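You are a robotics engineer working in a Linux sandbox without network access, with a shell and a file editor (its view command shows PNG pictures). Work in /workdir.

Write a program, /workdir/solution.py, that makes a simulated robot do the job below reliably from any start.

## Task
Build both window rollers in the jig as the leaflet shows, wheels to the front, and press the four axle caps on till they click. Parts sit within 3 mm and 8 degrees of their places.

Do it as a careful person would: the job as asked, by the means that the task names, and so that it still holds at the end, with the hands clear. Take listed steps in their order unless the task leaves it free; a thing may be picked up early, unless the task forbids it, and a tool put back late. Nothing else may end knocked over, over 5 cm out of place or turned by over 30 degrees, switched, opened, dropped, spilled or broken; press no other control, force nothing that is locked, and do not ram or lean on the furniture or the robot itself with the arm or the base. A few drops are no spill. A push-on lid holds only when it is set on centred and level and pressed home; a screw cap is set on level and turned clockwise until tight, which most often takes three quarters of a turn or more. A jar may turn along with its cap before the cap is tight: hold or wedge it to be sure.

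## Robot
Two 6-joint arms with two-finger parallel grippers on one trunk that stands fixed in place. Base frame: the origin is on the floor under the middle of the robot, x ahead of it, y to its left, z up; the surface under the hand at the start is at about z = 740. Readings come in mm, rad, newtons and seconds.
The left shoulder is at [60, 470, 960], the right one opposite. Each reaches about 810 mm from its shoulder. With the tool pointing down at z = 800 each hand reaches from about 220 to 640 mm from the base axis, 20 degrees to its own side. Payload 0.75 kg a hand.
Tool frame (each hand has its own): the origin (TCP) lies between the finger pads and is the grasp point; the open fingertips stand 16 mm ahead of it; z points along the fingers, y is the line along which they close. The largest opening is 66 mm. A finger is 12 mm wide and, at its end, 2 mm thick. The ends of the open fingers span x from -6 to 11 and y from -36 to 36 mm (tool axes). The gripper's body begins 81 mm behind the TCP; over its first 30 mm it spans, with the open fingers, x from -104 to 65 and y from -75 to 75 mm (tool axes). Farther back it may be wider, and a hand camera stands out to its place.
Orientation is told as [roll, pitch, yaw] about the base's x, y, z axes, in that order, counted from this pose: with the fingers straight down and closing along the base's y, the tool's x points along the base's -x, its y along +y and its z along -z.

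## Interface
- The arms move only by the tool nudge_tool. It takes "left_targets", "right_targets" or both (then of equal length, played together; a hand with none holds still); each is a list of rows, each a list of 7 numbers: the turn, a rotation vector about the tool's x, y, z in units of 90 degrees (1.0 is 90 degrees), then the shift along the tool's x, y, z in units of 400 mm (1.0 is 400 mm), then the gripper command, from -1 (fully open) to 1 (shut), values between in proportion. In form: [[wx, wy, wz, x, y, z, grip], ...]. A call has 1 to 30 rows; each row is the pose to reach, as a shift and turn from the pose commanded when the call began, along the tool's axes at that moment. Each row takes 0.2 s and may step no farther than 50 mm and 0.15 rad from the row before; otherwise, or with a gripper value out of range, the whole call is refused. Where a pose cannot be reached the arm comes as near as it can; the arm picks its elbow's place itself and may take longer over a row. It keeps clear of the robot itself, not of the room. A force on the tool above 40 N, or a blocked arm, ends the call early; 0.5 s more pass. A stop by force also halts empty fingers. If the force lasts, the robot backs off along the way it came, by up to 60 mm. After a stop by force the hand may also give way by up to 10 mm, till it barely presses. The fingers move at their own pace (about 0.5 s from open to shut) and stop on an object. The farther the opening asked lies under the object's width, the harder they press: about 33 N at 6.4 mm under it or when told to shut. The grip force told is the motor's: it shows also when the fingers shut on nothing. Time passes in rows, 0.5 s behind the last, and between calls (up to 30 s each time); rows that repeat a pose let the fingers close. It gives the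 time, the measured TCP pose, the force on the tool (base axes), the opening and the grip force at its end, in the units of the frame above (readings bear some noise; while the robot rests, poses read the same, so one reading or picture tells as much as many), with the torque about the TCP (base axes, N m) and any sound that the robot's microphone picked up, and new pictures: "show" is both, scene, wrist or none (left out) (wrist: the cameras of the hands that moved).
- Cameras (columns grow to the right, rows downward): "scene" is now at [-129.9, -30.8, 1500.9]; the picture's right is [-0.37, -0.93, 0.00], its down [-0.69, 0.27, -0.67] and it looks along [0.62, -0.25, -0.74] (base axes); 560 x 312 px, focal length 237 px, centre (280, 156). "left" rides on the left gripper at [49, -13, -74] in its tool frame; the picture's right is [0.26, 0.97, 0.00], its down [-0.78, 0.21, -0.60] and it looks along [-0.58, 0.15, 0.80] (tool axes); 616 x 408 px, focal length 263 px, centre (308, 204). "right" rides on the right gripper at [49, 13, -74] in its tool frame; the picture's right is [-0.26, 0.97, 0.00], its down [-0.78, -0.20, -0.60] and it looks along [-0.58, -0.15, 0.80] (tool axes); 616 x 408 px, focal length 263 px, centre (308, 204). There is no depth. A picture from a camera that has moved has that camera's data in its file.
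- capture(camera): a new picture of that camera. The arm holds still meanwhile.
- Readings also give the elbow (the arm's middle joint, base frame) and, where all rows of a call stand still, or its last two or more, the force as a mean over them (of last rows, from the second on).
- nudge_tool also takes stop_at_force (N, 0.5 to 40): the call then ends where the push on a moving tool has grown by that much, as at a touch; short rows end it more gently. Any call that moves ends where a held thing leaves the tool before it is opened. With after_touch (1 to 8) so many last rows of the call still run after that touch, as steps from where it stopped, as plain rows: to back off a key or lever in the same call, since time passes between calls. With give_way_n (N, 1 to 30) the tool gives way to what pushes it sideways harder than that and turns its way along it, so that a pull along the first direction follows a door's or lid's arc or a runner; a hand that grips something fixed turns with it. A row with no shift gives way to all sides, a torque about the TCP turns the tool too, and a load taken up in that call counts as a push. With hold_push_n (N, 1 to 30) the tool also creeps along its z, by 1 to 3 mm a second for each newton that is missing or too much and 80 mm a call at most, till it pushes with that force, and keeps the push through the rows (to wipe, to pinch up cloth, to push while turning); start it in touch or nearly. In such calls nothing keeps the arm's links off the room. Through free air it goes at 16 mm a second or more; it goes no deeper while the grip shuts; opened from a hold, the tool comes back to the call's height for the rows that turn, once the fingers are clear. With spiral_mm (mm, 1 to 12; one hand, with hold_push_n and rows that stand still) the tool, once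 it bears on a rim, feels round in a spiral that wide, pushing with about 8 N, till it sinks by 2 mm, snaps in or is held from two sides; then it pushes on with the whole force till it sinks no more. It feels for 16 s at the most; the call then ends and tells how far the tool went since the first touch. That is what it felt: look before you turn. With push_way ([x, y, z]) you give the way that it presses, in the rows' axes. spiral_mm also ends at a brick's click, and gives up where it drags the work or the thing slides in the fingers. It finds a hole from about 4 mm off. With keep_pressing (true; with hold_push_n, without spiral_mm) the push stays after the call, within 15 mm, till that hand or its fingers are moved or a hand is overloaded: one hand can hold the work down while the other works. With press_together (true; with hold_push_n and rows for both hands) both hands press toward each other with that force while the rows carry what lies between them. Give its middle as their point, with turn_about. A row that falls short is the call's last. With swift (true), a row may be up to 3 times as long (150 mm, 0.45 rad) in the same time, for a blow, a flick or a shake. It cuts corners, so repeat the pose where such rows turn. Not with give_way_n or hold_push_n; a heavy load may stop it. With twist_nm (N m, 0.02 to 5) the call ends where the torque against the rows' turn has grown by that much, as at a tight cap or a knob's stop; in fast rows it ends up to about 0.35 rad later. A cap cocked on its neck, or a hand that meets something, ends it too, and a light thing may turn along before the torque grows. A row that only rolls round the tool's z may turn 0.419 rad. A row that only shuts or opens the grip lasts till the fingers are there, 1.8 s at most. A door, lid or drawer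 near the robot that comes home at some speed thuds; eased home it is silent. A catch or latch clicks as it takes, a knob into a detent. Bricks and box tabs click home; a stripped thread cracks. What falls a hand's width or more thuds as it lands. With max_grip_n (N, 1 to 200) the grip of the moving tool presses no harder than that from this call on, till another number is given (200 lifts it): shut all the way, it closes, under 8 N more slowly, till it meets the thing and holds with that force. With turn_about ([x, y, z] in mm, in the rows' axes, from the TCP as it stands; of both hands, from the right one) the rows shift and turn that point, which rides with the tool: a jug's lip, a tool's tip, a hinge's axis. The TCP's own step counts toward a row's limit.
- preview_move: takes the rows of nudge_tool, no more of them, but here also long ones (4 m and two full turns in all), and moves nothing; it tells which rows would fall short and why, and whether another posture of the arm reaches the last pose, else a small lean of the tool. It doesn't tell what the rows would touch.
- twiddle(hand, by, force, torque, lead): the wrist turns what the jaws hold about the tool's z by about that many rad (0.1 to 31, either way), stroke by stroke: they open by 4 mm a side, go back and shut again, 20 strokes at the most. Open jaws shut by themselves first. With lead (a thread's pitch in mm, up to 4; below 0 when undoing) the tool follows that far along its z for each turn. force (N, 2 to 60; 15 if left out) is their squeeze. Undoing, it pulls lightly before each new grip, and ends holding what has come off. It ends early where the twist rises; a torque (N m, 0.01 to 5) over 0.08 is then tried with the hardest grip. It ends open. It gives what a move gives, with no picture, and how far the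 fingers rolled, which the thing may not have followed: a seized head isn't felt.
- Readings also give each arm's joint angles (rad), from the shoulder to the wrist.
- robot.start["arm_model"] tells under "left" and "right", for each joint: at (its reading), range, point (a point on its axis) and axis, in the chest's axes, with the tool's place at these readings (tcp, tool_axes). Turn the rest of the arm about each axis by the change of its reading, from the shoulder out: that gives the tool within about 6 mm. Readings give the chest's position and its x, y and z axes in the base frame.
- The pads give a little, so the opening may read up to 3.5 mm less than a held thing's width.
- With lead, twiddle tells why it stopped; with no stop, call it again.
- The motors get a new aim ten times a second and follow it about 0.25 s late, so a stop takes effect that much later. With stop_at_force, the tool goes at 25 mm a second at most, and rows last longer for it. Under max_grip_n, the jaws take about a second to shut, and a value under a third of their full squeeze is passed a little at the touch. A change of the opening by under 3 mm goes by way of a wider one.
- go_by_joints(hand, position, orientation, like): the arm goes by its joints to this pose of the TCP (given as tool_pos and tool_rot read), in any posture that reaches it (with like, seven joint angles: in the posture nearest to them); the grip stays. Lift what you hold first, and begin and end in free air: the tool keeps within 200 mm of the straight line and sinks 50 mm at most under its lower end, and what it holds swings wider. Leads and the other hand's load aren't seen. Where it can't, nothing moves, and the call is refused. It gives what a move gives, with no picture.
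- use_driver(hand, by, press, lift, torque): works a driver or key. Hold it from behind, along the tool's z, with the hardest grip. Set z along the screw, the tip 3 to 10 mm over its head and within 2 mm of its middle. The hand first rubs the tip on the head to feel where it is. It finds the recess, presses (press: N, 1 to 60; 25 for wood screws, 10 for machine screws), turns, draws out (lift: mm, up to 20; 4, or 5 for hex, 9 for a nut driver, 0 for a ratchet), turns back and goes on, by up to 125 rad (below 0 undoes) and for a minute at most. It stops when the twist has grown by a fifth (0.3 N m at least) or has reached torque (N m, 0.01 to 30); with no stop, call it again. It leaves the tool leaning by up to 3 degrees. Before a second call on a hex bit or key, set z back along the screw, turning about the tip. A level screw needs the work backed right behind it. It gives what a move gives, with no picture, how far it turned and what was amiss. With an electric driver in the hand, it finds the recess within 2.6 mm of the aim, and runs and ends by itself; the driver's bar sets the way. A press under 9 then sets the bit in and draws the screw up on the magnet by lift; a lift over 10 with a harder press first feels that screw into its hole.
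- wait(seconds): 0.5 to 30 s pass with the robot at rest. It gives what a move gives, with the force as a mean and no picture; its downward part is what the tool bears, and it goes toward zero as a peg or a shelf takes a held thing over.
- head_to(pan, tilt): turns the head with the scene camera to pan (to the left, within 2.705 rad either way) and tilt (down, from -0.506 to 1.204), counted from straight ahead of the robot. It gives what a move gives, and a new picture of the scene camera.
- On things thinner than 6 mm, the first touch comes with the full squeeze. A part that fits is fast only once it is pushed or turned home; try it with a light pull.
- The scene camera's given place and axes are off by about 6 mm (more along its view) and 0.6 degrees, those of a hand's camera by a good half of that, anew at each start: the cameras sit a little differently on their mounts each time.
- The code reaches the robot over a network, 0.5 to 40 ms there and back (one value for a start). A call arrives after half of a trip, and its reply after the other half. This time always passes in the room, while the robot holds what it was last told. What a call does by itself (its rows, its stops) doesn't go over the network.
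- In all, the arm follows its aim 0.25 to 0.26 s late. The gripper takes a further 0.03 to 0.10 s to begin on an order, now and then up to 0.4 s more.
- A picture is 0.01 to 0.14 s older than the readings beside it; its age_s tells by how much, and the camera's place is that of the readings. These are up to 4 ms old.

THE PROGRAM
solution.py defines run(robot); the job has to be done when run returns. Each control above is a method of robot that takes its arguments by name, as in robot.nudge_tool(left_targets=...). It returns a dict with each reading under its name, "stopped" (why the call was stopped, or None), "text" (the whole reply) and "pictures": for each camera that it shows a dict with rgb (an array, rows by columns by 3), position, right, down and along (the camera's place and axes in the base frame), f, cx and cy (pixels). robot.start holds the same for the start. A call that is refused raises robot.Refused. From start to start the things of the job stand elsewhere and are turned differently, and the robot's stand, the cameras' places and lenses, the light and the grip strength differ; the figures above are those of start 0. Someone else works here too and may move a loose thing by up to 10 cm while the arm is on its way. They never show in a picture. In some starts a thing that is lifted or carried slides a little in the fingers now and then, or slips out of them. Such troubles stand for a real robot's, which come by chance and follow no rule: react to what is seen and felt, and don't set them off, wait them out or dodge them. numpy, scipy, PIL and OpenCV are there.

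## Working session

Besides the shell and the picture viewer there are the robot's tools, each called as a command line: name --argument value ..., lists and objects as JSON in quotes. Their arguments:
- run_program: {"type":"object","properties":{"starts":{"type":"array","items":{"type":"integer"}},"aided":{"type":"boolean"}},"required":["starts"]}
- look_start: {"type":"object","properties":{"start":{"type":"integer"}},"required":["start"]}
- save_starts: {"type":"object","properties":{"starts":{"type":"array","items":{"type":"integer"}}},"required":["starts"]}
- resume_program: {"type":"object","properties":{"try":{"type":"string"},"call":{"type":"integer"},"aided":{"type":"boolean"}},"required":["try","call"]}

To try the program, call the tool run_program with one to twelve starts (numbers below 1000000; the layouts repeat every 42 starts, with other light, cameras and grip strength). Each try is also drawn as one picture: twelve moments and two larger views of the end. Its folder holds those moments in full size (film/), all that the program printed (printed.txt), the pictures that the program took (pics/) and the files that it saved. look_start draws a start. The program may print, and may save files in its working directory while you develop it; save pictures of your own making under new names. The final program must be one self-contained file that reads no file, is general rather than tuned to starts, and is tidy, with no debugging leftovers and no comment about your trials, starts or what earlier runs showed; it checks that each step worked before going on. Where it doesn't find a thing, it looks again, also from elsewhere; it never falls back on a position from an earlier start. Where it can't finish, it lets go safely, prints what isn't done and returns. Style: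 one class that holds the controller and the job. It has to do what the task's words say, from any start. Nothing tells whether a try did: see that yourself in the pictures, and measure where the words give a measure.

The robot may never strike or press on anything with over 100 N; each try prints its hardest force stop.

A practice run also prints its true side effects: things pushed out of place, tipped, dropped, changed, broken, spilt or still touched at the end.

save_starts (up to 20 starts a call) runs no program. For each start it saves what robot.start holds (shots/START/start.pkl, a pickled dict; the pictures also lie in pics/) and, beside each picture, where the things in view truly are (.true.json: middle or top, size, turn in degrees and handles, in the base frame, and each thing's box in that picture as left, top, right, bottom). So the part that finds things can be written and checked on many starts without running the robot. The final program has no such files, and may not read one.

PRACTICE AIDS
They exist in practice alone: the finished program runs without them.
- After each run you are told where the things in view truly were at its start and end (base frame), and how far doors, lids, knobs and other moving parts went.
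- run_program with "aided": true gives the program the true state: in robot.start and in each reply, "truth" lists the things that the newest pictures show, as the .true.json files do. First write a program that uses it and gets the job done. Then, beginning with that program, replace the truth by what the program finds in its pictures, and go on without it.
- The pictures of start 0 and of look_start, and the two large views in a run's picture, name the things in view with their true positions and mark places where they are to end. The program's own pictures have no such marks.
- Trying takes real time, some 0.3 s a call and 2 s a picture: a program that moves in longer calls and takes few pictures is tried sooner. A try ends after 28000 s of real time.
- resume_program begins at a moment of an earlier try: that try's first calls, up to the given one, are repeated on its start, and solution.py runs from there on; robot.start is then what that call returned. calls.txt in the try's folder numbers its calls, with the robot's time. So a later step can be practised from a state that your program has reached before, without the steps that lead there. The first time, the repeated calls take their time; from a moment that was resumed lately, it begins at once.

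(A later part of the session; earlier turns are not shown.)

```bash
cd /workdir && cat dev/stat3.py && python dev/stat3.py 15 | tail -40; cat dev/tr.sh; cat build.sh; ls dev; ls runs | tail -30
```

```text
import glob,re,collections,sys
S=collections.defaultdict(list)
for f in sorted(glob.glob('runs/0[12-9][0-9]_start*/trace.txt')):
    if int(f[5:8])<int(sys.argv[1]): continue
    T=open(f).read(); parts=re.split(r'\n(?= *\d+ +PLAN )',T)
    for p in parts[1:]:
        m=re.match(r' *(\d+) +PLAN (\w+) (\w+) grip w(\d+) az(-?\d+) lean(\d+).*?(seat|HOP)',p)
        if not m or re.search('DROP '+m[2],p) or 'held' not in p and 'left the tool' not in p: continue
        mis=re.search(r'(\d+) +MISHAP \w+ (.*)',p)
        lost=mis and ('slipped' in mis[2] or 'left the tool' in mis[2] or 'cannot be seen' in mis[2])
        stage=''
        if lost:
            before=p[:mis.start()]; stage=re.findall(r'\d +(pick|place|align|insert|release)\n',before)[-1]+str(len(re.findall(r'\d +align\n',before)))
        S[(m[2],m[4],m[7])].append(lost and '%s_%s:%s %s l%s %s'%(f[5:8],f.split('start')[1].split('/')[0],mis[1],stage,m[6],'out' if 'seen' not in mis[2] else 'unseen'))
for k in sorted(S): print(k,len(S[k]),sum(map(bool,S[k])),[f for f in S[k] if f])
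('cap', '14', 'HOP') 10 0 []
('cap', '14', 'seat') 241 0 []
('housing', '4', 'HOP') 39 0 []
('housing', '4', 'seat') 45 2 ['019_261:39 pick0 l15 out', '019_285:68 align1 l15 out']
('housing', '6', 'HOP') 27 0 []
('housing', '6', 'seat') 147 4 ['017_7:106 place0 l27 out', '019_260:111 align4 l27 unseen', '025_328:95 place0 l15 out', '029_365:69 pick0 l15 out']
('plate', '2', 'HOP') 2 0 []
('plate', '24', 'HOP') 8 0 []
('plate', '24', 'seat') 73 9 ['019_257:319 align3 l33 out', '025_326:431 align2 l46 out', '025_326:492 align2 l46 out', '025_338:413 insert2 l33 out', '025_338:549 align3 l46 out', '028_352:426 align3 l46 out', '028_352:473 pick0 l46 out', '028_356:383 place0 l39 out', '029_365:468 pick0 l25 out']
('plate', '3', 'HOP') 32 2 ['018_243:315 place0 l15 out', '025_328:395 place0 l15 out']
('plate', '3', 'seat') 75 5 ['017_11:345 place0 l33 out', '019_260:333 pick0 l33 out', '020_303:319 place0 l15 out', '020_309:422 place0 l15 out', '020_309:440 pick0 l15 out']
('spacer', '21', 'HOP') 15 0 []
('spacer', '21', 'seat') 62 1 ['019_259:248 pick0 l15 out']
('spacer', '25', 'HOP') 11 0 []
('spacer', '25', 'seat') 66 0 []
('spacer', '32', 'HOP') 2 0 []
('spacer', '32', 'seat') 21 5 ['017_2:330 place0 l43 out', '018_211:257 place0 l25 out', '027_344:251 place0 l33 out', '028_352:230 place0 l33 out', '028_352:284 place0 l43 out']
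('wheel', '30', 'HOP') 39 0 []
('wheel', '30', 'seat') 277 0 []
#!/bin/bash
awk -v a=$2 -v b=$3 '$1>=a && $1<=b' /workdir/runs/$1/trace.txt | grep -v "${4:-glide}" | grep -v 'confirm$' | uniq | cut -c1-${5:-170}
#!/bin/bash
cd /workdir
if [ "$1" = final ]; then cat src/kin.py src/shapes.py src/vision.py src/find.py src/plan.py src/job.py > solution.py
else cat src/kin.py src/shapes.py src/vision.py src/find.py src/plan.py src/job.py dev/hooks.py $@ dev/logw.py > solution.py; fi
python3 -m py_compile solution.py && wc -l solution.py
all.pkl
ana.py
ax.py
ba.py
ba2.py
ba3.pkl
ba3.py
ba4.py
base0.py
base1.py
c0.pkl
cams.pkl
capcol.py
col.py
collect.py
collect2.py
drop.py
drop2.py
drop3.py
drop4.py
drop5.py
drops.py
ed.py
err.py
err2.py
exp1.py
fallen.py
fallen2.py
fing.py
flytest.py
hooks.py
hunt.py
hunt2.py
hunt3.py
ins.py
kin.py
lay.py
lay2.py
lg.py
logw.py
long.py
looks_012_start11.pkl
looks_014_start11.pkl
looks_014_start15.pkl
looks_014_start5.pkl
mask.py
mem.py
mount.pkl
odds.py
only.py
ortho.py
plantest.py
ps.py
q.py
replay.py
same.py
seat.py
shape0.py
shapes_dim.py
sheet.py
slips.py
stat.py
stat2.py
stat3.py
survey.py
t1.py
t10.py
t11.py
t12.py
t13.py
t14.py
t15.py
t16.py
t17.py
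t18.py
t19.py
t2.py
t20.py
t21.py
t22.py
t23.py
t24.py
t25.py
t26.py
t27.py
t28.py
t29.py
t3.py
t30.py
t31.py
t32.py
t4.py
t5.py
t6.py
t7.py
t8.py
t9.py
tr.sh
v1.py
vw.py
zoom.py
032_start377
032_start378
032_start379
032_start380
032_start381
032_start382
032_start383
032_start384
rp_014_start11
rp_014_start15
rp_015_start1
rp_015_start12
rp_015_start13
rp_015_start14
rp_015_start2
rp_015_start26
rp_015_start28
rp_015_start33
rp_015_start7
rp_015_start9
rp_016_start100
rp_016_start101
rp_016_start13
rp_016_start44
rp_016_start58
rp_016_start68
rp_016_start7
rp_016_start74
rp_020_start300
rp_020_start304
```

```bash
cd /workdir && sed -n 1,225p src/job.py
```

```text
# The controller and the job.

# An arm's error has these parts: offsets of its joints, a shift of its shoulder, a twist of the tool that belongs to
# one posture alone, and a twist of the camera on its mount.
JOINTS, SHIFT, SLACK, CAMERA = slice(0, 6), slice(6, 9), slice(9, 15), slice(15, 21)
SLACK_SPREAD = np.array([0.7, 0.7, 0.7, 0.004, 0.004, 0.004])
ARM_SPREAD = np.r_[np.radians([1, 0.8, 0.8, 3, 2.5, 2.5]), 5, 4, 3, SLACK_SPREAD, 2.6, 2.6, 5, 0.005, 0.005, 0.005]

CARRY = 66.0  # The fingertips' height over the bench on their way.
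OUTLOOKS = (((-60, 60), (-160, 60), (-170, 250), (-50, 210), (90, 290)),  # Where each hand looks, from the jig.
            ((-80, 0), (-160, -40), (-160, -180), (-10, -180)))
PLAINEST_FIRST = ('plate', 'wheel', 'spacer', 'cap', 'housing', 'jig')


def new_arm(name, slot):
    return SimpleNamespace(name=name, slot=slot, error=np.zeros(len(ARM_SPREAD)), calibrated=False, aim=None,
                           play=np.zeros((2, 6)), seen_from=np.zeros(6), parked=False, opening=WIDE, load=None)


class RollerBuilder:
    """Builds both rollers, with one Kalman filter over the arms' errors and the poses of all things.

    A step that does not work out raises RuntimeError; the hand is then freed and the step planned anew.
    """

    def __init__(self, robot):
        self.robot, self.reading, self.chance = robot, robot.start, np.random.default_rng(0)
        self.arms = [new_arm(hand, slice(21 * k, 21 * k + 21)) for k, hand in enumerate(HANDS)]
        self.spread = np.diag(np.tile(ARM_SPREAD, 2) ** 2)
        self.things, self.jig, self.lost_at = [], None, np.array([400.0, 0.0, TABLE])
        self.clicks, self.mishaps, self.troubled, self.failed_grips = 0, 0, False, []

    # What is believed about the arms and the things.

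    def joints(self, arm):
        return read_joints(self.reading, arm.name)

    def grip_width(self, arm):
        return self.reading[arm.name + '_grip_width']

    def tool(self, arm, q=None):
        """Where the tool truly is at these joint readings, or at the present ones."""
        pose = forward(arm.name, (self.joints(arm) if q is None else q) + arm.error[JOINTS])[0]
        return shifted(pose, arm.error[SLACK] + np.r_[arm.error[SHIFT], 0, 0, 0])

    def joints_for(self, arm, pose):
        """The joint readings at which the tool truly has this pose; NaN where it is too far."""
        pose = shifted(pose, -arm.error[SLACK] - np.r_[arm.error[SHIFT], 0, 0, 0])
        return inverse(arm.name, pose) - arm.error[JOINTS]

    def posture(self, arm, pose):
        q = self.joints_for(arm, pose)
        if not np.isfinite(q).all():
            raise RuntimeError('the %s arm cannot reach' % arm.name)
        return q

    def mount(self, arm):
        twist = arm.error[CAMERA]
        return MOUNT[arm.name] @ frame(turn(twist[3:]), twist[:3])

    def place_view(self, arm, view):
        """Notes in a view what takes poses from base axes back to its camera's axes."""
        view.back = np.linalg.inv(self.tool(arm) @ self.mount(arm))

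    def new_thing(self, kind, shape, pose, spread, holder=None, on=None):
        size = len(self.spread)
        self.spread = np.pad(self.spread, (0, 6))
        thing = SimpleNamespace(kind=kind, shape=shape, slot=slice(size, size + 6), seat=None, misses=0, score=0.0)
        self.believe(thing, pose, spread, holder, on)
        return thing

    def believe(self, thing, pose, spread, holder=None, on=None):
        """Starts afresh with a thing's pose: in the tool's axes if it has a holder, tied to the thing it is on."""
        thing.pose, thing.holder = pose, holder
        tie = lever(pose[:3, 3] - on.pose[:3, 3]) if on else np.zeros((6, 6))
        self.spread[thing.slot] = tie @ self.spread[(on or thing).slot]
        self.spread[:, thing.slot] = self.spread[:, (on or thing).slot] @ tie.T
        self.loosen(thing, spread)

    def loosen(self, thing, spread):
        """Grows less sure of a thing's pose or an arm's error."""
        self.spread[thing.slot, thing.slot] += np.diag(np.square(spread))

    def learn(self, fit):
        """The filter's update from one fit."""
        gain = self.spread @ fit.slopes.T @ np.linalg.inv(fit.expected)
        self.spread = self.spread - gain @ (fit.expected - fit.spread) @ gain.T
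        self.spread = (self.spread + self.spread.T) / 2
        step = gain @ fit.twist
        for arm in self.arms:
            arm.error = arm.error + step[arm.slot]
        for thing in self.things:
            thing.pose = shifted(thing.pose, step[thing.slot])

    def forget(self, thing):
        self.things = [other for other in self.things if other is not thing]

    def lose(self, thing, pose):
        """Gives up a thing, which is to be sought anew around this pose."""
        self.forget(thing)
        self.lost_at = np.r_[pose[:2, 3], TABLE + 15]

    def is_loose(self, thing):
        return thing is not self.jig and not thing.seat and not thing.holder

    def missing(self, kind):
        return sum(thing.kind == kind for thing in self.things) < (4 if kind in ('wheel', 'cap') else 2)

    def reliefs(self, without=None):
        placed = [(thing.shape, thing.pose) for thing in self.things if not thing.holder and thing is not without]
        return relief(placed + [(BENCH, self.jig.pose if self.jig else flat(470, -100, TABLE))])

    # Seeing.

    def picture(self, arm):
        """A new picture of the hand's camera; what was learnt about the last posture alone fades."""
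        self.drive(arm, [arm.aim], show='wrist')
        view, q = prepare(self.reading['pictures'][arm.name]), self.joints(arm)
        view.mask = finger_mask(view, self.mount(arm), self.grip_width(arm))
        kept = 0.99 * np.exp(-np.linalg.norm((q - arm.seen_from) * (2, 2, 2, 1, 1, 1)) / 1.5)
        slack = slice(arm.slot.start + SLACK.start, arm.slot.start + SLACK.stop)
        arm.error[SLACK] *= kept
        self.spread[slack] *= kept
        self.spread[:, slack] *= kept
        self.spread[slack, slack] += np.diag((1 - kept ** 2) * SLACK_SPREAD ** 2)
        arm.seen_from = q
        self.place_view(arm, view)
        return view

    def expect(self, arm, thing):
        """A thing's pose in the camera's axes, and how it changes with everything that is uncertain."""
        slopes, own, eye = np.zeros((6, len(self.spread))), np.zeros((6, len(arm.error))), self.mount(arm)
        if not thing.holder:
            q, point = self.joints(arm), thing.pose[:3, 3]
            tool = self.tool(arm, q)
            eye = tool @ eye
            own[:, JOINTS] = jacobian(arm.name, q + arm.error[JOINTS], point)
            own[:, SHIFT], own[:, SLACK] = np.eye(6, 3), lever(point - tool[:3, 3])
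        pose, back = np.linalg.inv(eye) @ thing.pose, twist_axes(eye[:3, :3].T)
        slopes[:, thing.slot] = back
        slopes[:, arm.slot] = -back @ own - np.pad(lever(pose[:3, 3]), ((0, 0), (CAMERA.start, 0)))
        return pose, slopes

    def hiding(self, arm, view, thing):
        """The shapes that may hide a thing, with their poses in the camera's axes."""
        places = [(other, (np.linalg.inv(self.mount(arm)) if other.holder else view.back) @ other.pose)
                  for other in [thing] + self.things]
        way = places[0][1][:3, 3] / np.linalg.norm(places[0][1][:3, 3])
        return [(other.shape, place) for other, place in places
                if other is not thing and (other is not self.jig or self.is_loose(thing))
                and np.linalg.norm(np.cross(place[:3, 3], way)) < thing.shape.radius + other.shape.radius + 10]

    def in_view(self, arm, view, thing):
        pose = view.back @ thing.pose
        return (np.linalg.norm(pose[:3, 3]) < (560 if thing is self.jig else 450)
                and visible_edges(view, thing.shape, pose, self.hiding(arm, view, thing), 4.0).share > 0.2)

    def sight(self, arm, view, thing, start=None):
        """Matches a thing in a picture, by a search or from a start; the fit tells whether it is good."""
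        pose, slopes = self.expect(arm, thing)
        spread = slopes @ self.spread @ slopes.T + bias(thing.shape, pose)
        if start is None:
            fit = match(view, thing.shape, pose, spread, self.hiding(arm, view, thing), thing.kind != 'fingers')
        else:
            fit = refine(view, thing.shape, pose, spread, twist_between(pose, start), self.hiding(arm, view, thing))
        if fit:
            fit.slopes, fit.expected, fit.good = slopes, spread, fit.score > 0.38 and fit.surprise < 6
        return fit

    def locate(self, arm, view, things):
        """Matches still things as one shape, which is harder to mistake than any of them, for the camera's pose."""
        sets = [visible_edges(view, thing.shape, view.back @ thing.pose, self.hiding(arm, view, thing), 0.01, False)
                for thing in things]
        middle = np.vstack([edges.points for edges in sets]).mean(0)
        pose, slopes = self.expect(arm, things[0])
        slopes, scene, pose = lever(middle - pose[:3, 3]) @ slopes, merged(sets, middle), frame(np.eye(3), middle)
        spread = slopes @ self.spread @ slopes.T + np.diag(np.repeat([0.3, 0.002], 3) ** 2)
        fit = match(view, scene, pose, spread, tries=3)
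        if fit and fit.score < 0.6:
            other = match(view, scene, pose, spread + np.diag(np.repeat([4, 0.02], 3) ** 2), tries=3)
            if other and other.score > max(0.5, fit.score + 0.08):
                self.loosen(arm, 0.5 * ARM_SPREAD)
                fit = other
        return fit.pose @ np.linalg.inv(pose) @ view.back if fit and fit.score > 0.45 else None

    def recognise(self, arm, view, thing, start):
        """The fit of a known thing; one that is free to move is given up for a better fit close by."""
        fit = None if start is None else self.sight(arm, view, thing, start)
        if not fit or not fit.good or fit.score < 0.55:
            fit = self.sight(arm, view, thing)
        if fit and not thing.seat and not thing.holder:
            doubt = doubt_on_bench(view, thing.kind, 3)
            rival = match(view, thing.shape, fit.pose, doubt, self.hiding(arm, view, thing))
            if rival and rival.score > max(0.5, fit.score + 0.04 if fit.good else 0):
                turning = 0.05 if len(thing.shape.boxes) else 0
                self.loosen(thing, [5, 5, 4, 0.1, 0.1, 0.1] if is_fallen(thing) else [5, 5, 0, 0, 0, turning])
                fit = self.sight(arm, view, thing, rival.pose)
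        return fit

    def look(self, arm, view=None):
        """Matches all things near the camera, and looks for those that are missing."""
        view = view or self.picture(arm)
        shown = [thing for thing in self.things if not thing.holder and self.in_view(arm, view, thing)]
        shown.sort(key=lambda thing: PLAINEST_FIRST.index(thing.kind))
        back = self.locate(arm, view, shown) if len(shown) > 1 else None
        for thing in self.things:
            thing.score = 0.0
        for thing in shown + ([arm.load] if arm.load else []):
            fit = self.recognise(arm, view, thing, None if back is None or thing.holder else back @ thing.pose)
            if fit and fit.good:
                self.learn(fit)
                thing.misses, thing.score = 0, fit.score
            elif fit and fit.edges.share > 0.6:
                thing.misses += 1
        self.things = [thing for thing in self.things if thing.misses < 2 or not self.is_loose(thing)]
        self.place_view(arm, view)
        for thing in sorted(filter(self.is_loose, self.things), key=lambda thing: (thing.shape.radius, thing.score)):
            if any(other is not thing and not other.holder and overlaps(other, thing) for other in self.things):
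                self.forget(thing)
        self.discover(arm, view, [kind for kind in KINDS if self.missing(kind)])
        return view

    def is_bare(self, places):
```

```bash
cd /workdir && cat dev/hooks.py | head -120; cat dev/ins.py; dev/tr.sh 025_start326 410 432; dev/tr.sh 028_start352 400 428
```

```text
import sys as _sys, time as _time
_T = open('trace.txt', 'w'); _D = [0]; _N = [0]; _LOG = [None]
np.set_printoptions(suppress=True, precision=2, linewidth=200)


def _say(*a):
    print('%4d' % _N[0], ' ' * _D[0] + ' '.join(map(str, a)), file=_T, flush=True)


def _wrap(name, before=None, after=None):
    f = getattr(RollerBuilder, name, None)
    if f is None: return
    def g(s, *a, **k):
        if before: before(s, *a, **k)
        _D[0] += 1
        try: r = f(s, *a, **k)
        except (RuntimeError, ValueError) as e:
            if not hasattr(e, 'said'):
                _say('MISHAP', name, e); e.said = 1
                if not isinstance(e, RuntimeError): import traceback; _say('CRASH', traceback.format_exc()[-900:])
            raise
        finally: _D[0] -= 1
        if after: after(s, r, *a, **k)
        return r
    setattr(RollerBuilder, name, g)


def _p(pose): return np.r_[pose[:3, 3], np.degrees(yaw_of(pose))].round(1)
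def _call(s, r, name, **k):
    _N[0] += 1
    for l in s.reading['text'].split('\n'):
        if not l.startswith(('left', 'right', 'clock', 'chest', 'head', 'stops so')) and l.strip() and 'picture' not in l[:30]: _say('TEXT', l[:160])
def _sight(s, fit, arm, view, thing, start=None):
    if fit: view.__dict__.setdefault('fits', []).append((thing.kind, bool(thing.holder), fit.good, fit.score, fit.edges.share, fit.surprise, fit.pose, fit.twist, fit.edges.pixels.astype(np.float32)))
def _look(s, r, arm, view=None):
    fits = r.__dict__.pop('fits', [])
    _say('look', arm.name[0], *['%s%s%s%.2f/%.1f/%.0f' % (k[:2], '*' * h, '=' if g else '!', sc, sh, su) for k, h, g, sc, sh, su, *_ in fits if h or not g or k in ('jig', 'housing', 'fingers')], 'n', len(s.things))
    if arm.load: _say(' held', arm.load.pose[:3, 3], 'tilt', np.degrees(turn_of((s.tool(arm) @ arm.load.pose)[:3, :3] @ about(2, -yaw_of(s.tool(arm) @ arm.load.pose)))[:2]), 'w', s.reading[arm.name + '_grip_width'])
    s.robot._put('look', {}, dict(n=_N[0], hand=arm.name, fits=fits, back=r.back, mount=s.mount(arm), error=arm.error, tool=s.tool(arm), width=s.reading[arm.name + '_grip_width'],
                                  things=[(t.kind, t.holder and t.holder.name, t.pose, bool(t.seat)) for t in s.things]))
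def _plan(s, p, kind, *a):
    gi = [g is p.grip for g in KINDS[kind].grips].index(True)
    _say('PLAN', kind, p.arm.name, 'grip w%.0f az%.0f lean%.0f' % (p.grip.width, np.degrees(np.arctan2(p.grip.pose[1, 2], p.grip.pose[0, 2])), np.degrees(np.arccos(-p.grip.pose[2, 2]))), 'cost %.1f' % p.cost, _p(p.part.pose), '->', _p(p.goal), 'seat' if p.seat else 'HOP', 'clock', s.reading['clock'], 'cpu %.0f' % _time.process_time())
def _slide0(s, arm, *a, **k): s._q0 = s.joints(arm); s._a0 = arm.aim
def _slide(s, r, arm, point, goal, wrist=None, *a, **k):
    q = s.joints(arm)
    _say('slide', 'err', (apply(s.tool(arm), point[None])[0] - goal), 'z %.1f' % (goal[2] - TABLE), 'dq', (1000 * (q - s._q0)).round().astype(int), 'da', (1000 * (arm.aim - s._a0)).round().astype(int), 'lag', (1000 * (q - arm.aim)).round().astype(int))
_wrap('locate', lambda s, arm, *a: setattr(s, '_v0', s.spread[arm.slot.start, arm.slot.start]), lambda s, r, arm, *a: (r is None or s.spread[arm.slot.start, arm.slot.start] > s._v0) and _say('LOCATE', 'lost' if r is None else 'doubt'))
_wrap('call', None, _call); _wrap('sight', None, _sight); _wrap('look', None, _look); _wrap('plan', None, _plan); _wrap('slide', _slide0, _slide)
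_wrap('survey', None, lambda s, r: [_say('thing', t.kind, _p(t.pose)) for t in s.things] + [_say(a.name, np.degrees(a.error[:6]), a.error[6:9], a.error[15:18]) for a in s.arms])
_wrap('set_opening', None, lambda s, r, arm, o: _say('open', o, r))
_wrap('lower', None, lambda s, r, plan, h, *a, **k: _say('lower to %.1f got %.1f' % (h, r), s.reading[plan.arm.name + '_contact_force']))
_wrap('fly', None, lambda s, r, arm, goal, *a, **k: _say('fly', arm.name, goal, 'err', (1000 * (s.joints(arm) - goal)).round().astype(int)))
_wrap('press', lambda s, *a, **k: _say('press'), lambda s, r, *a, **k: _say('pressed', r))
_wrap('glide', None, lambda s, r, arm, aims, *a, **k: len(aims) == 1 and _say('glide', s.tool(arm)[:3, 3], s.reading[arm.name + '_contact_force'], (1000 * (s.joints(arm) - arm.aim)).round().astype(int)))
_wrap('sits', lambda s, arm, view, part: _say('SEAT', part.kind, twist_between(seated_pose(part), part.pose) * [1, 1, 1, 57, 57, 57], '%.2f' % part.score), lambda s, r, *a: r or _say('UNSEATED'))
for _n in ('pick', 'place', 'align', 'search', 'free_hand', 'release', 'confirm', 'insert', 'tamp'): _wrap(_n, lambda s, *a, _n=_n, **k: _say(_n))
_wrap('find_jig', None, lambda s, r, view, *a: _say('JIG', r and (round(r.score, 2), _p(np.linalg.inv(view.back) @ r.pose))))
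_wrap('survey', None, lambda s, r: s.robot._put('survey', {}, dict(things=[(t.kind, t.pose) for t in s.things])))
_wrap('hunt', lambda s, kind, spot: s.missing(kind) and _say('HUNT', kind, spot, 'cpu %.0f' % _time.process_time()), None)
_unearth = unearth
def unearth(*a):
    p = _unearth(*a)
    _say('UNEARTH', p is not None and (_p(p), 'tilt %.0f' % np.degrees(np.arccos(p[2, 2]))))
    return p
_wrap('add', None, lambda s, r, arm, view, kind, fit: r and s.jig and any(t is s.jig for t in s.things) and _say('ADD', kind, _p(r.pose), '%.2f' % r.score))
import re,sys,glob,collections
out=collections.defaultdict(list)
for f in sorted(sum((glob.glob('runs/%s*/trace.txt'%a) for a in sys.argv[1:]),[])):
    kind=None; seq=[]; err=None
    for l in open(f):
        w=l.split()
        if w[1]=='PLAN': kind=w[2]+('' if w[2]!='spacer' else w[5]); seat='seat' in w
        elif w[1]=='insert':
            if seq: out[kind].append('X'+','.join(seq))
            seq=[]; on=True
        elif w[1]=='slide': err=[float(x) for x in l[l.index('[')+1:l.index(']')].split()]
        elif w[1]=='lower' and seq is not None and kind and seat and float(w[3])<(17 if kind=='wheel' else 7): seq.append('%.1f/%.1f'%(float(w[5]),(err[0]**2+err[1]**2)**.5))
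        elif w[1]=='release' and seq: out[kind].append(','.join(seq)); seq=[]
        elif w[1]=='MISHAP' and 'sit right' in l: out[kind][-1]+='!!'
for k,v in out.items(): print(k,len(v),' '.join(x if x[0]=='X' or '!' in x or k[0] in 'hs' else x.split(',')[-1] for x in v))
 410  slide err [0.84 0.1  1.1 ] z 28.0 dq [ -2  18  11  -1 -35  29] da [ -1  21  23  -3 -40  34] lag [ 2  4 -1  7  3 -5]
 411  slide err [0.95 0.86 0.16] z 22.0 dq [ 2 17 -8 -2 -6  7] da [  6  19 -25   0   0   0] lag [-2  3 16  5 -3  2]
 412  slide err [-0.52 -0.3  -0.62] z 11.3 dq [  1  31 -13  -1   1   0] da [  0  29 -14   0   0   0] lag [-1  5 17  4 -2  2]
 413  open 0 22.7
 414  slide err [-0.04 -1.79 -3.4 ] z 40.0 dq [ -2 -60  24   1  28 -27] da [ -4 -92  34   2  37 -29] lag [  0  37   6   3 -10   3]
 415  look r pl*=0.73/0.5/1 n 15
 415   held [-8.65 -1.53 19.24] tilt [ 0.03 -0.15] w 22.7
 415 place
 416  slide err [-0.09 -0.7  -2.16] z 66.0 dq [  0 -55  10   0  37 -29] da [ -2 -56  15   0  33 -30] lag [ 2 37  2  2 -6  5]
 417  fly right [ 0.77  1.12  0.71 -0.52  0.62 -2.41] err [-1  5 -5 -1  1  2]
 418  look r ji=0.76/0.2/4 pl*=0.74/0.5/2 n 15
 418   held [-8.42 -1.39 19.06] tilt [-0.82 -0.05] w 22.7
 418  align
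 419   slide err [-1.68 -0.82 -4.57] z 53.1 dq [ -1  -1  51 -24 -52  33] da [ -2 -36  67 -32 -56  48] lag [  2  45  -1  10   9 -12]
 420   look r ji=0.78/0.2/3 pl*=0.81/0.5/1 n 15
 420    held [-8.29 -1.4  18.73] tilt [-0.62  0.27] w 22.7
 421   slide err [-1.68 -1.91 -4.1 ] z 53.1 dq [ -1  -6  15 -16 -13  18] da [ -2  -7   8  -5 -14   4] lag [ 4 45  6 -1 10  2]
 422   look r ji=0.74/0.2/3 pl*=0.82/0.5/1 n 15
 422    held [-8.16 -1.4  18.53] tilt [-0.2   0.22] w 22.7
 423   slide err [ 1.   -1.35 -0.33] z 53.2 dq [ -3  -5   3   3 -14 -12] da [ -2  -4   2  -3 -10  -5] lag [ 0 45  6  9  5 -4]
 424   look r pl*=0.78/0.5/0 n 15
 424    held [-8.12 -1.4  18.52] tilt [ 0.3 -0.4] w 22.7
 425    slide err [2.23 0.21 4.89] z 48.7 dq [  1   2   3 -18 -15  17] da [  5  46 -18   0   0   0] lag [ -4   0  27  -9 -10  14]
 425   lower to 17.8 got 22.7 [-0.4, -0.4, 1.4]
 426   look r pl*=0.81/0.5/0 n 15
 426    held [-8.13 -1.41 18.47] tilt [ 0.64 -0.91] w 22.7
 427    slide err [-1.58 -1.44 -2.53] z 44.7 dq [  1  11   4  14   8 -22] da [ 2 10 22  0  0  0] lag [-4  2  8  3 -2 -7]
 427   lower to 13.8 got 11.3 [-1.0, -0.1, 4.7]
 427  insert
 428    slide err [ 2.37 -0.66  1.  ] z 36.7 dq [ -3  26 -35   0   3   8] da [ -5  22 -40   0   0   0] lag [-2  7 13  4  1  1]
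 428   lower to 5.8 got 6.8 [-7.0, -6.9, 3.0]
 429    slide err [4.65 0.95 7.12] z 29.4 dq [  0  12 -14 -14  -7  16] da [  5  19 -16   0   0   0] lag [ -7   0  15 -10  -6  17]
 429   lower to -1.5 got 5.6 [-5.1, -7.2, 4.8]
 429  align
 430   slide err [-0.7   0.73  0.7 ] z 53.2 dq [  4 -57  54   9   5  -9] da [  2 -98  54  -8   9  11] lag [ -4  41  14   6 -10  -3]
 431   look r pl*!0.13/0.4/2 n 15
 431    held [-8.13 -1.41 18.47] tilt [ 0.34 -0.41] w 3.1
 431   MISHAP align the plate slipped out
 431 free_hand
 432  open 0 3.1
 400  look r ho=0.58/0.4/2 pl*=0.82/0.5/1 n 15
 400   held [-9.44 -1.25 18.87] tilt [-0.24  0.4 ] w 22.6
 400 place
 401  slide err [-1.76 -1.62 -3.91] z 66.0 dq [  0 -55  13  33  30 -52] da [  0 -55  10  35  29 -56] lag [ 3 42  5  1 -1  6]
 402  fly right [ 0.76  1.12  0.7  -0.48  0.64 -2.38] err [ -3   3  -2  13  -1 -13]
 403  look r pl*=0.68/0.5/2 n 15
 403   held [-9.96 -1.46 18.99] tilt [-0.07  0.32] w 22.6
 403  align
 404   slide err [-0.71 -2.46 -4.53] z 53.1 dq [  0  17   8 -19 -20  20] da [  3  11  28 -24 -36  26] lag [ -3  15  -5  16  14 -15]
 405   look r ji=0.73/0.2/4 pl*=0.68/0.5/1 n 15
 405    held [-10.03  -1.44  18.75] tilt [-0.21  0.58] w 22.6
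 406   slide err [-1.1  -1.36 -5.65] z 53.1 dq [  5  -2  14 -36 -13  35] da [  3 -37  12 -19  -7  19] lag [-2 51 -3 -1  8  1]
 407   look r ji=0.74/0.2/2 pl*=0.72/0.5/1 n 15
 407    held [-10.02  -1.42  18.63] tilt [-0.21 -0.04] w 22.6
 408    slide err [1.29 2.21 3.61] z 48.6 dq [  0   2  -9  -6 -13   7] da [  1  41 -30   0   0   0] lag [-2 11 18 -7 -5  8]
 408   lower to 17.8 got 21.4 [-7.4, -7.7, 2.1]
 409   look r pl*=0.67/0.5/3 n 15
 409    held [-9.5  -1.32 18.83] tilt [ 0.3  -0.98] w 22.6
 410    slide err [-1.92 -2.05 -2.28] z 44.6 dq [ 0  6 10  9 10 -8] da [-3  7 26  0  0  0] lag [0 9 2 3 6 0]
 410   lower to 13.8 got 11.5 [-6.8, -7.0, 3.2]
 410  insert
 411    slide err [0.93 0.07 0.4 ] z 36.6 dq [  0  31 -42  -1   7  -6] da [  3  25 -46   0   0   0] lag [-2 15  6  2 12 -6]
 411   lower to 5.8 got 6.2 [-10.6, -10.8, 3.5]
 412    slide err [3.28 0.57 4.98] z 29.3 dq [ -1  16 -21  -7   0   1] da [  1  21 -21   0   0   0] lag [-4 10  6 -5 12 -5]
 412   lower to -1.5 got 3.5 [-10.3, -10.7, 5.5]
 412  align
 413   slide err [0.13 0.78 0.4 ] z 53.1 dq [ -1 -63  63  19 -14 -12] da [  -7 -107   82    9  -19  -12] lag [  2  55 -13   5  17  -5]
 414   look r pl*!0.41/0.4/7 n 15
 414    held [-9.5  -1.32 18.83] tilt [-0.05 -0.49] w 22.6
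 414   look r pl*=0.69/0.4/2 n 15
 414    held [-10.35  -1.11  15.13] tilt [-1.76  8.45] w 22.6
 415   slide err [-1.2   1.49  2.02] z 53.1 dq [  18  -44  181 -483 -177  463] da [  20  -37  171 -488 -166  462] lag [-1 48 -1  9  5 -5]
 416   look r pl*=0.75/0.4/2 n 15
 416    held [-10.65  -1.03  15.55] tilt [ 0.97 -1.5 ] w 22.6
 417   slide err [-0.74  1.59  0.4 ] z 53.1 dq [  0  12 -31  80  24 -80] da [ -5  47 -41  76  25 -79] lag [ 5 12 10  9  5 -3]
 418   look r pl*=0.70/0.4/1 n 15
 418    held [-10.41  -1.17  15.44] tilt [-0.28  0.05] w 22.6
 419   slide err [-0.12 -0.08  0.13] z 53.1 dq [ -5  -9  28 -51 -27  51] da [ -4 -44  38 -48 -28  53] lag [ 4 48  0  6  6 -4]
 420   look r pl*=0.66/0.4/1 n 15
 420    held [-10.49  -1.32  15.5 ] tilt [ 0.39 -0.92] w 22.6
 421    slide err [-0.04 -0.15 -0.28] z 48.6 dq [-1  9 -2 -7 -5 11] da [  0  46 -18   0   0   0] lag [ 3 10 16 -2  0  6]
 421   lower to 17.8 got 17.5 [-5.1, -5.1, 2.6]
 422   look r pl*=0.66/0.5/1 n 15
 422    held [-10.61  -1.43  15.67] tilt [ 0.46 -0.81] w 22.6
 423    slide err [1.04 0.28 0.98] z 44.6 dq [  0  10 -11  -3   2   2] da [ 0  8 -4  0  0  0] lag [ 3 13  9 -4  2  7]
 423   lower to 13.8 got 14.8 [-3.3, -4.1, 1.6]
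 423  insert
 424    slide err [ 1.26 -0.54  4.98] z 36.6 dq [-1  8 -4  0  0 -7] da [ 4 18 -9  0  0  0] lag [-3  3 14 -4  2  1]
 424   lower to 5.8 got 10.8 [-7.2, -8.3, 5.5]
 424  align
 425   slide err [-0.06  0.66 -0.47] z 53.1 dq [  2 -25  10  35   7 -36] da [ -2 -73  28  33   6 -38] lag [ 1 51 -5 -2  3  2]
 426   look r pl*=0.40/0.3/4 n 15
 426    held [-10.96  -1.44  16.73] tilt [-0.47 -0.57] w 3.0
 426   MISHAP align the plate slipped out
 426 free_hand
 427  open 0 3.0
 428  slide err [-0.52  0.33  0.43] z 78.0 dq [  0 -30  12  34   7 -39] da [ -2 -28   7  35  14 -40] lag [ 3 47  2 -1 -4  3]
```

```bash
cd /workdir && python dev/ins.py 017 018 019 020 021 022 023 024 025 027 028 029 030 031 | grep '^plate' | tr ' ' '\n' | grep -E '^X|!' | tr '\n' ' '; echo; python dev/ins.py 017 018 019 020 021 022 023 024 025 027 028 029 030 031 | grep '^plate' | cut -c1-1500
```

```text
X11.4/3.3 X5.5/1.2,2.5/1.5,2.5/1.7 X11.4/2.1 X11.2/3.0 X20.2/6.7 X20.5/7.2 X-0.1/2.9 X22.4/6.9 X21.1/6.3 X11.3/1.7 X9.7/0.6,8.7/1.7,7.9/2.3 X9.9/2.5,9.3/4.0 X7.3/3.0 X11.5/1.8 X11.2/3.3 X12.5/2.5 X6.0/1.7,4.0/1.1,3.4/2.1 X10.2/2.7 X11.2/2.1 X10.9/3.0 X9.3/1.5,8.9/3.6 X8.8/2.0,9.2/6.8 X10.5/2.9 X5.3/0.7,2.5/2.5,1.2/2.7 X9.9/1.7,7.2/3.5 X11.1/1.5 X11.5/1.4 X10.3/3.1 X6.3/1.1,4.5/2.5,3.4/2.6 X5.7/0.8,4.3/2.6 X5.7/0.2,3.3/2.3,3.3/2.5 X6.9/0.7,4.1/2.4,4.0/2.5 X6.2/0.9,3.5/3.3 X12.1/4.9 X11.2/2.1 X9.3/2.3,7.4/3.9 X10.1/2.2,9.5/3.4 X7.0/0.6,3.8/1.4,3.5/1.8 X9.4/1.4,8.4/2.9 X11.4/3.2 X11.0/2.6 X4.9/1.2,2.3/3.0 X9.3/2.3,2.4/2.9 X13.3/3.3 X11.3/2.9 
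plate 180 2.2/0.3 0.4/0.9 2.2/0.8 -0.7/0.4 0.8/0.1 0.5/0.5 2.3/1.5 X11.4/3.3 0.4/0.9 0.7/1.4 -0.3/0.4 X5.5/1.2,2.5/1.5,2.5/1.7 1.7/0.7 X11.4/2.1 X11.2/3.0 0.4/0.6 1.5/0.9 -0.4/0.9 1.1/0.3 1.3/0.6 -0.5/1.2 -0.5/1.3 0.3/0.5 1.4/0.7 1.9/1.7 0.4/0.2 2.1/1.2 0.2/0.5 1.1/0.6 X20.2/6.7 2.0/0.8 -0.2/0.5 X20.5/7.2 X-0.1/2.9 0.4/1.0 X22.4/6.9 X21.1/6.3 0.3/2.1 1.8/1.5 -0.7/1.3 1.7/0.9 0.9/2.4 1.4/0.5 -0.1/0.2 0.8/1.5 1.9/2.5 1.9/0.1 -0.3/0.6 0.5/0.2 X11.3/1.7 1.2/1.0 2.3/0.3 2.0/1.2 0.6/1.9 0.2/1.2 0.7/0.2 X9.7/0.6,8.7/1.7,7.9/2.3 0.2/0.6 0.6/1.3 0.5/0.8 2.1/0.2 1.3/1.6 X9.9/2.5,9.3/4.0 1.0/1.4 0.9/1.7 1.3/0.4 X7.3/3.0 0.7/1.1 2.4/1.8 0.8/1.0 X11.5/1.8 X11.2/3.3 X12.5/2.5 X6.0/1.7,4.0/1.1,3.4/2.1 0.0/1.7 -0.3/0.1 X10.2/2.7 0.1/1.7 1.0/0.6 1.6/1.4 X11.2/2.1 0.5/0.6 0.8/1.8 -0.4/1.2 0.8/0.7 -0.4/0.6 0.5/0.6 0.5/1.2 2.0/0.6 2.0/1.1 5.6/4.7 2.3/1.8 -0.8/0.5 1.0/0.8 1.5/0.6 1.5/1.6 X10.9/3.0 0.3/1.3 1.2/0.2 0.2/0.6 1.6/0.7 0.1/1.0 1.0/1.8 0.4/1.4 0.9/2.4 1.3/0.8 0.3/0.1 -0.1/1.0 0.2/1.9 X9.3/1.5,8.9/3.6 X8.8/2.0,9.2/6.8 0.2/0.9 0.5/0.3 X10.5/2.9 1.2/0.2 3.0/0.9 1.1/0.6 X5.3/0.7,2.5/2.5,1.2/2.7 X9.9/1.7,7.2/3.5 0.8/0.4 X11.1/1.5 7.6/3.8 0.9/0.7 2.7/1.1 2.3/1.1 X11.5/1.4 0.7/1.5 X10.3/3.1 0.2/0.7 X6.3/1.1,4.5/2.5,3.4/2.6 X5.7/0.8,4.3/2.6 X5.7/0.2,3.3/2.3,3.3/2.5 X6.9/0.7,4.1/2.4,4.0/2.5 3.3/0.6 1.1/2.2 1.8/1.8 0.5/1.2 0.3/0.5 X6.2/0.9,3.5/3.3 10.8/1.4 -0.5/0.3 1.9/1.4 X12.1/4.9 0.7/0.1 1.2/1.4 -0.0/1.4 1.2/1.4 1.6/1.0 X11.2/2.1 1.8/0.5 X9.3/2.3,7.4/3.9 3.1/2.1 1.0/1.1 X10.1/2.2,9.5/3.4 -0.9/1
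```

```bash
cd /workdir && ls runs/032_start380 runs/032_start380/film | head -40; cat runs/032_start380/printed.txt; tail -5 runs/032_start380/calls.txt; cat dev/drop5.py; cat src/shapes.py | sed -n 1,134p
```

```text
runs/032_start380:
calls.txt
film
film.png
pics
printed.txt
solution.py

runs/032_start380/film:
00_0s.png
01_41s.png
02_97s.png
03_144s.png
04_206s.png
05_292s.png
06_452s.png
07_628s.png
08_775s.png
09_924s.png
10_1146s.png
11_1316s.png
That did not work: the spacer is not in the fingers
That did not work: a spacer is not where it was seen
That did not work: the right arm was stopped: stopped in row 18 (right hand): the held thing left the tool; the commanded pose is now the measured one
That did not work: the right arm was stopped: stopped in row 9 (right hand): the held thing left the tool; the commanded pose is now the measured one
That did not work: no way to take a plate
That did not work: no way to take a plate
That did not work: no way to take a plate
That did not work: no way to take a plate
That did not work: no way to take a plate
That did not work: no way to take a plate
That did not work: no way to take a plate
That did not work: no way to take a plate
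Not done: 1 of the plates, and all that comes after them in the leaflet.
605 1308.9 s nudge_tool
606 1310.0 s nudge_tool
607 1310.8 s go_by_joints
608 1314.8 s nudge_tool
609 1316.4 s nudge_tool

import os as _os
_rng = np.random.default_rng(_os.getpid())
_place = RollerBuilder.place
_TILTS = {'housing': (-90,), 'plate': (139, -122, 110, -110), 'spacer': (90, -90)}
_ODDS = {'housing': 1.0, 'plate': 1.0, 'spacer': 0.8}


def _drop_place(self, plan):
    arm, part = plan.arm, plan.part
    done = self.__dict__.setdefault('dropped', [])
    if part.kind not in _TILTS or part.kind in done or _rng.random() > _ODDS[part.kind]:
        return _place(self, plan)
    if len(self.__dict__.setdefault('tries', [])) > 2: return _place(self, plan)
    self.tries.append(1)
    self.rise(arm, CARRY)
    maps = self.reliefs()
    spots = self.free_spots(part, maps)
    spots = spots[np.linalg.norm(spots[:, :2, 3] - self.jig.pose[:2, 3], axis=1) < 210]
    tilt = _rng.choice(_TILTS[part.kind])
    for n in range(5000):
        spot = spots[_rng.integers(len(spots))]
        if part.kind == 'spacer' and done.count('gap') == 0 and n < 2000 and _os.getpid() % 2:
            spot = self.jig.pose @ flat(0, _rng.normal(0, 20), 0, _rng.uniform(0, 6.3))
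        pose = spot @ flat(0, 0, 0, np.pi * _rng.integers(2)) @ frame(about(0 if part.kind != 'spacer' else _rng.integers(2), np.radians(tilt)), (0, 0, 0)) @ flat(*-part.shape.middle)
        tool = pose @ np.linalg.inv(part.pose)
        pts = np.vstack([apply(pose, part.shape.points), apply(tool, finger_points(plan.grip.width + 10))])
        tool = raised(tool, 4 - clearance(maps.close, pts))
        tool = raised(tool, n / 120)
        q, q2 = self.joints_for(arm, tool), self.joints_for(arm, raised(tool, 40))
        if np.isfinite(awkwardness(q) + awkwardness(q2)) and clearance(maps.wide, body_points(arm.name, q, tool)) > 8:
            break
    else:
        _say('DROP none')
        return _place(self, plan)
    done.append(part.kind)
    self.fly(arm, q2)
    self.poise(arm, tool, 0)
    at = self.tool(arm) @ part.pose
    arm.opening = plan.grip.width + 10
    self.drive(arm, [arm.aim] * 8)
    _say('DROP', part.kind, tilt, _p(at), 'tip', tip_height(tool))
    self.slide(arm, TIP, carried(self.tool(arm), TIP - (0, 0, 25)), free=False)
    self.rise(arm, CARRY + 10)
    self.set_opening(arm, 0)
    raise RuntimeError('the %s slipped out (test)' % part.kind)


RollerBuilder.place = _drop_place


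def _assemble(self):
    self.survey()
    for kind in ('housing',):
        print(kind, 'left', self.fill(kind))
    return 'test over'


RollerBuilder.assemble = _assemble

_LIMIT = 700
for _g in KINDS['housing'].grips:
    if _g.width == 6 and _g.lean > STEEP: _g.cost += 5


# The shapes of the things: solids that hide and hinder, and edges that show in pictures.

def new_shape():
    return SimpleNamespace(boxes=[], posts=[], lines=[], rings=[], tubes=[])


def add_box(shape, x, y, z, edges='tbv'):
    """A box with those of its top, bottom and vertical edges that show in pictures."""
    x, y = sorted(x), sorted(y)
    shape.boxes.append(list(zip(x, y, z)))
    corners = [(x[0], y[0]), (x[1], y[0]), (x[1], y[1]), (x[0], y[1])]
    for a, b in zip(corners, corners[1:] + corners[:1]):
        ends = {'t': ((*a, z[1]), (*b, z[1])), 'b': ((*a, z[0]), (*b, z[0])), 'v': ((*a, z[0]), (*a, z[1]))}
        shape.lines += [ends[edge] for edge in edges]


def add_post(shape, x, y, radius, z, edges='tv'):
    """An upright cylinder, with its edges named like those of a box."""
    shape.posts.append((x, y, radius, *z))
    shape.rings += [(x, y, radius, z[edge == 't']) for edge in edges if edge in 'tb']
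    if 'v' in edges:
        shape.tubes.append((x, y, radius, *z))


def jig_shape():
    shape, top = new_shape(), 16.0
    add_box(shape, (-66.6, 66.6), (-84, 84), (0, top), 'tv')
    for row in (-34, 34):
        for side in (-1, 1):
            shape.rings += [(np.sign(row) * 57.8, side * 75.8, 3.7, top + 0.6)] * 4  # The screws stand out most.
            add_box(shape, (row + side * 16.8, row + side * 21.5), (-50, 50), (top, top + 3.8), '')
            add_box(shape, (row - 15, row + 15), (side * 57.7, side * 64.5), (top, top + 7.8), 't')
            shape.lines += [((row + side * x, -50, top + z), (row + side * x, 50, top + z))
                            for x, z in ((15.5, 0), (16.8, 3.8), (21.5, 3.8), (21.5, 0))]
            shape.lines += [((row - 15, side * y, top), (row + 15, side * y, top)) for y in (56.5, 64.5)]
    return sampled(shape)


def housing_shape():
    shape, floor, top = new_shape(), 4.5, 14.7
    add_box(shape, (-48, 48), (-15, 15), (0, floor), '')
    add_box(shape, (-48, 48), (10.5, 15), (0, top), '')
    shape.lines += [((-x, y, z), (x, y, z)) for x, y, z in (
        (56, -15, 0), (56, 15, 0), (48, -15, floor), (48, 10.5, floor), (48, 10.5, top), (48, 15, top))]
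    for side in (-1, 1):
        add_box(shape, (side * 48, side * 56), (-15, 15), (0, top), 'tv')
        shape.lines += [((side * x, -15, z), (side * x, 15, z)) for x, z in ((56, 0), (48, floor))]
        for x, y, radius, tip, height in ((31, -7, 3, 2, 26), (6.5, -3.2, 1.95, 1.15, 12.9)):
            add_post(shape, side * x, y, radius, (floor, height - 1.1), 'v')
            add_post(shape, side * x, y, tip, (height - 1.1, height), 't')
    return sampled(shape)


def wheel_shape():
    shape = new_shape()
    add_post(shape, 0, 0, 14.95, (0, 9.3), 'tb')
    shape.rings += [(0, 0, 6.8, 9.3), (0, 0, 3.3, 9.3)]
    return sampled(shape)


def spacer_shape():
    shape = new_shape()
    add_box(shape, (-12.5, 12.5), (-10.47, 10.47), (0, 9.4))
    shape.rings += [(x, 0, 2.3, 9.4) for x in (-6.5, 6.5)]
    return sampled(shape)


def plate_shape():
    shape = new_shape()
    add_box(shape, (-56, 56), (-15, 15), (0, 2.5), 't')
    add_box(shape, (-11.9, 11.9), (2.45, 5.6), (2.5, 17.6))
    add_box(shape, (-55.6, 55.6), (-14.6, 14.6), (0, 1), 'b')  # This and the lower rings show only from below.
    shape.rings += [(x, -7, 3.4, z) for x in (-31, 31) for z in (0, 2.5)]
    return sampled(shape)


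def cap_shape():
    shape = new_shape()
    add_post(shape, 0, 0, 6.85, (0, 9.9), 'tbv')
    add_post(shape, 0, 0, 5, (9.9, 12.1), 't')
    shape.rings.append((0, 0, 3.2, 0))
    return sampled(shape)


def finger_shape(width):
    """The edges by which both fingers stand out in their own camera, in tool axes."""
    shape = new_shape()
    for side in (-1, 1):
        tip = np.array([[8.42, 2.0, 16.2], [-1.33, 0, 16.2], [8.42, 0, 16.2]]) + [0, width / 2, 0]
        lines = [(tip[0], tip[0] + [6.97, 14.55, -34]), (tip[1], tip[1] + [-14.83, 4.03, -42]), (tip[1], tip[2])]
        shape.lines += list(np.array(lines) * [1, side, 1])
    return sampled(shape)


def bench_shape():
    """What stands tall around the jig, in its axes: the leaning leaflets and the kit of the next work place."""
    shape = new_shape()
    for z in range(0, 290, 6):
        for y in ((-300, 218), (400, 850)):
            add_box(shape, (98 + 0.36 * z, 260), y, (z, z + 6))
    for x, y in ((-45, 358), (-97, 443), (30, 426)):
        add_post(shape, x, y, 30, (0, 127))
    add_box(shape, (-225, -145), (412, 450), (0, 142))
    add_box(shape, (-240, 96), (470, 850), (0, 60))
    return sampled(shape)


def sampled(shape):
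    """Adds points along the shape's edges, a millimetre apart, with their directions and strand numbers."""
    points, tangents = [], []
    for a, b in np.array(shape.lines, float):
        length = np.linalg.norm(b - a)
        count = max(1, int(length))
        points.append(a + np.outer((np.arange(count) + 0.5) / count, b - a))
        tangents.append(np.tile((b - a) / length, (count, 1)))
    for x, y, radius, z in shape.rings:
        angle = np.linspace(0, 2 * np.pi, int(2 * np.pi * radius), endpoint=False)
        points.append(np.c_[x + radius * np.cos(angle), y + radius * np.sin(angle), 0 * angle + z])
        tangents.append(np.c_[-np.sin(angle), np.cos(angle), 0 * angle])
    shape.strands = np.repeat(np.arange(len(points)), [len(strand) for strand in points])
    shape.points, shape.tangents = np.vstack(points), np.vstack(tangents)
    shape.boxes = np.array(shape.boxes, float).reshape(-1, 2, 3)
    shape.radius = np.hypot(*shape.points[:, :2].T).max()
    shape.height = shape.points[:, 2].max()
    shape.middle = (0.5 * shape.points[:, 2].mean() + 0.2 * shape.height) * UP
    return shape


SHAPES = {'jig': jig_shape(), 'housing': housing_shape(), 'wheel': wheel_shape(), 'spacer': spacer_shape(),
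          'plate': plate_shape(), 'cap': cap_shape()}
BENCH = bench_shape()
BENCH_AREA = ((-242, 245), (-293, 410))  # The ranges of x and y, in the jig's axes.
```

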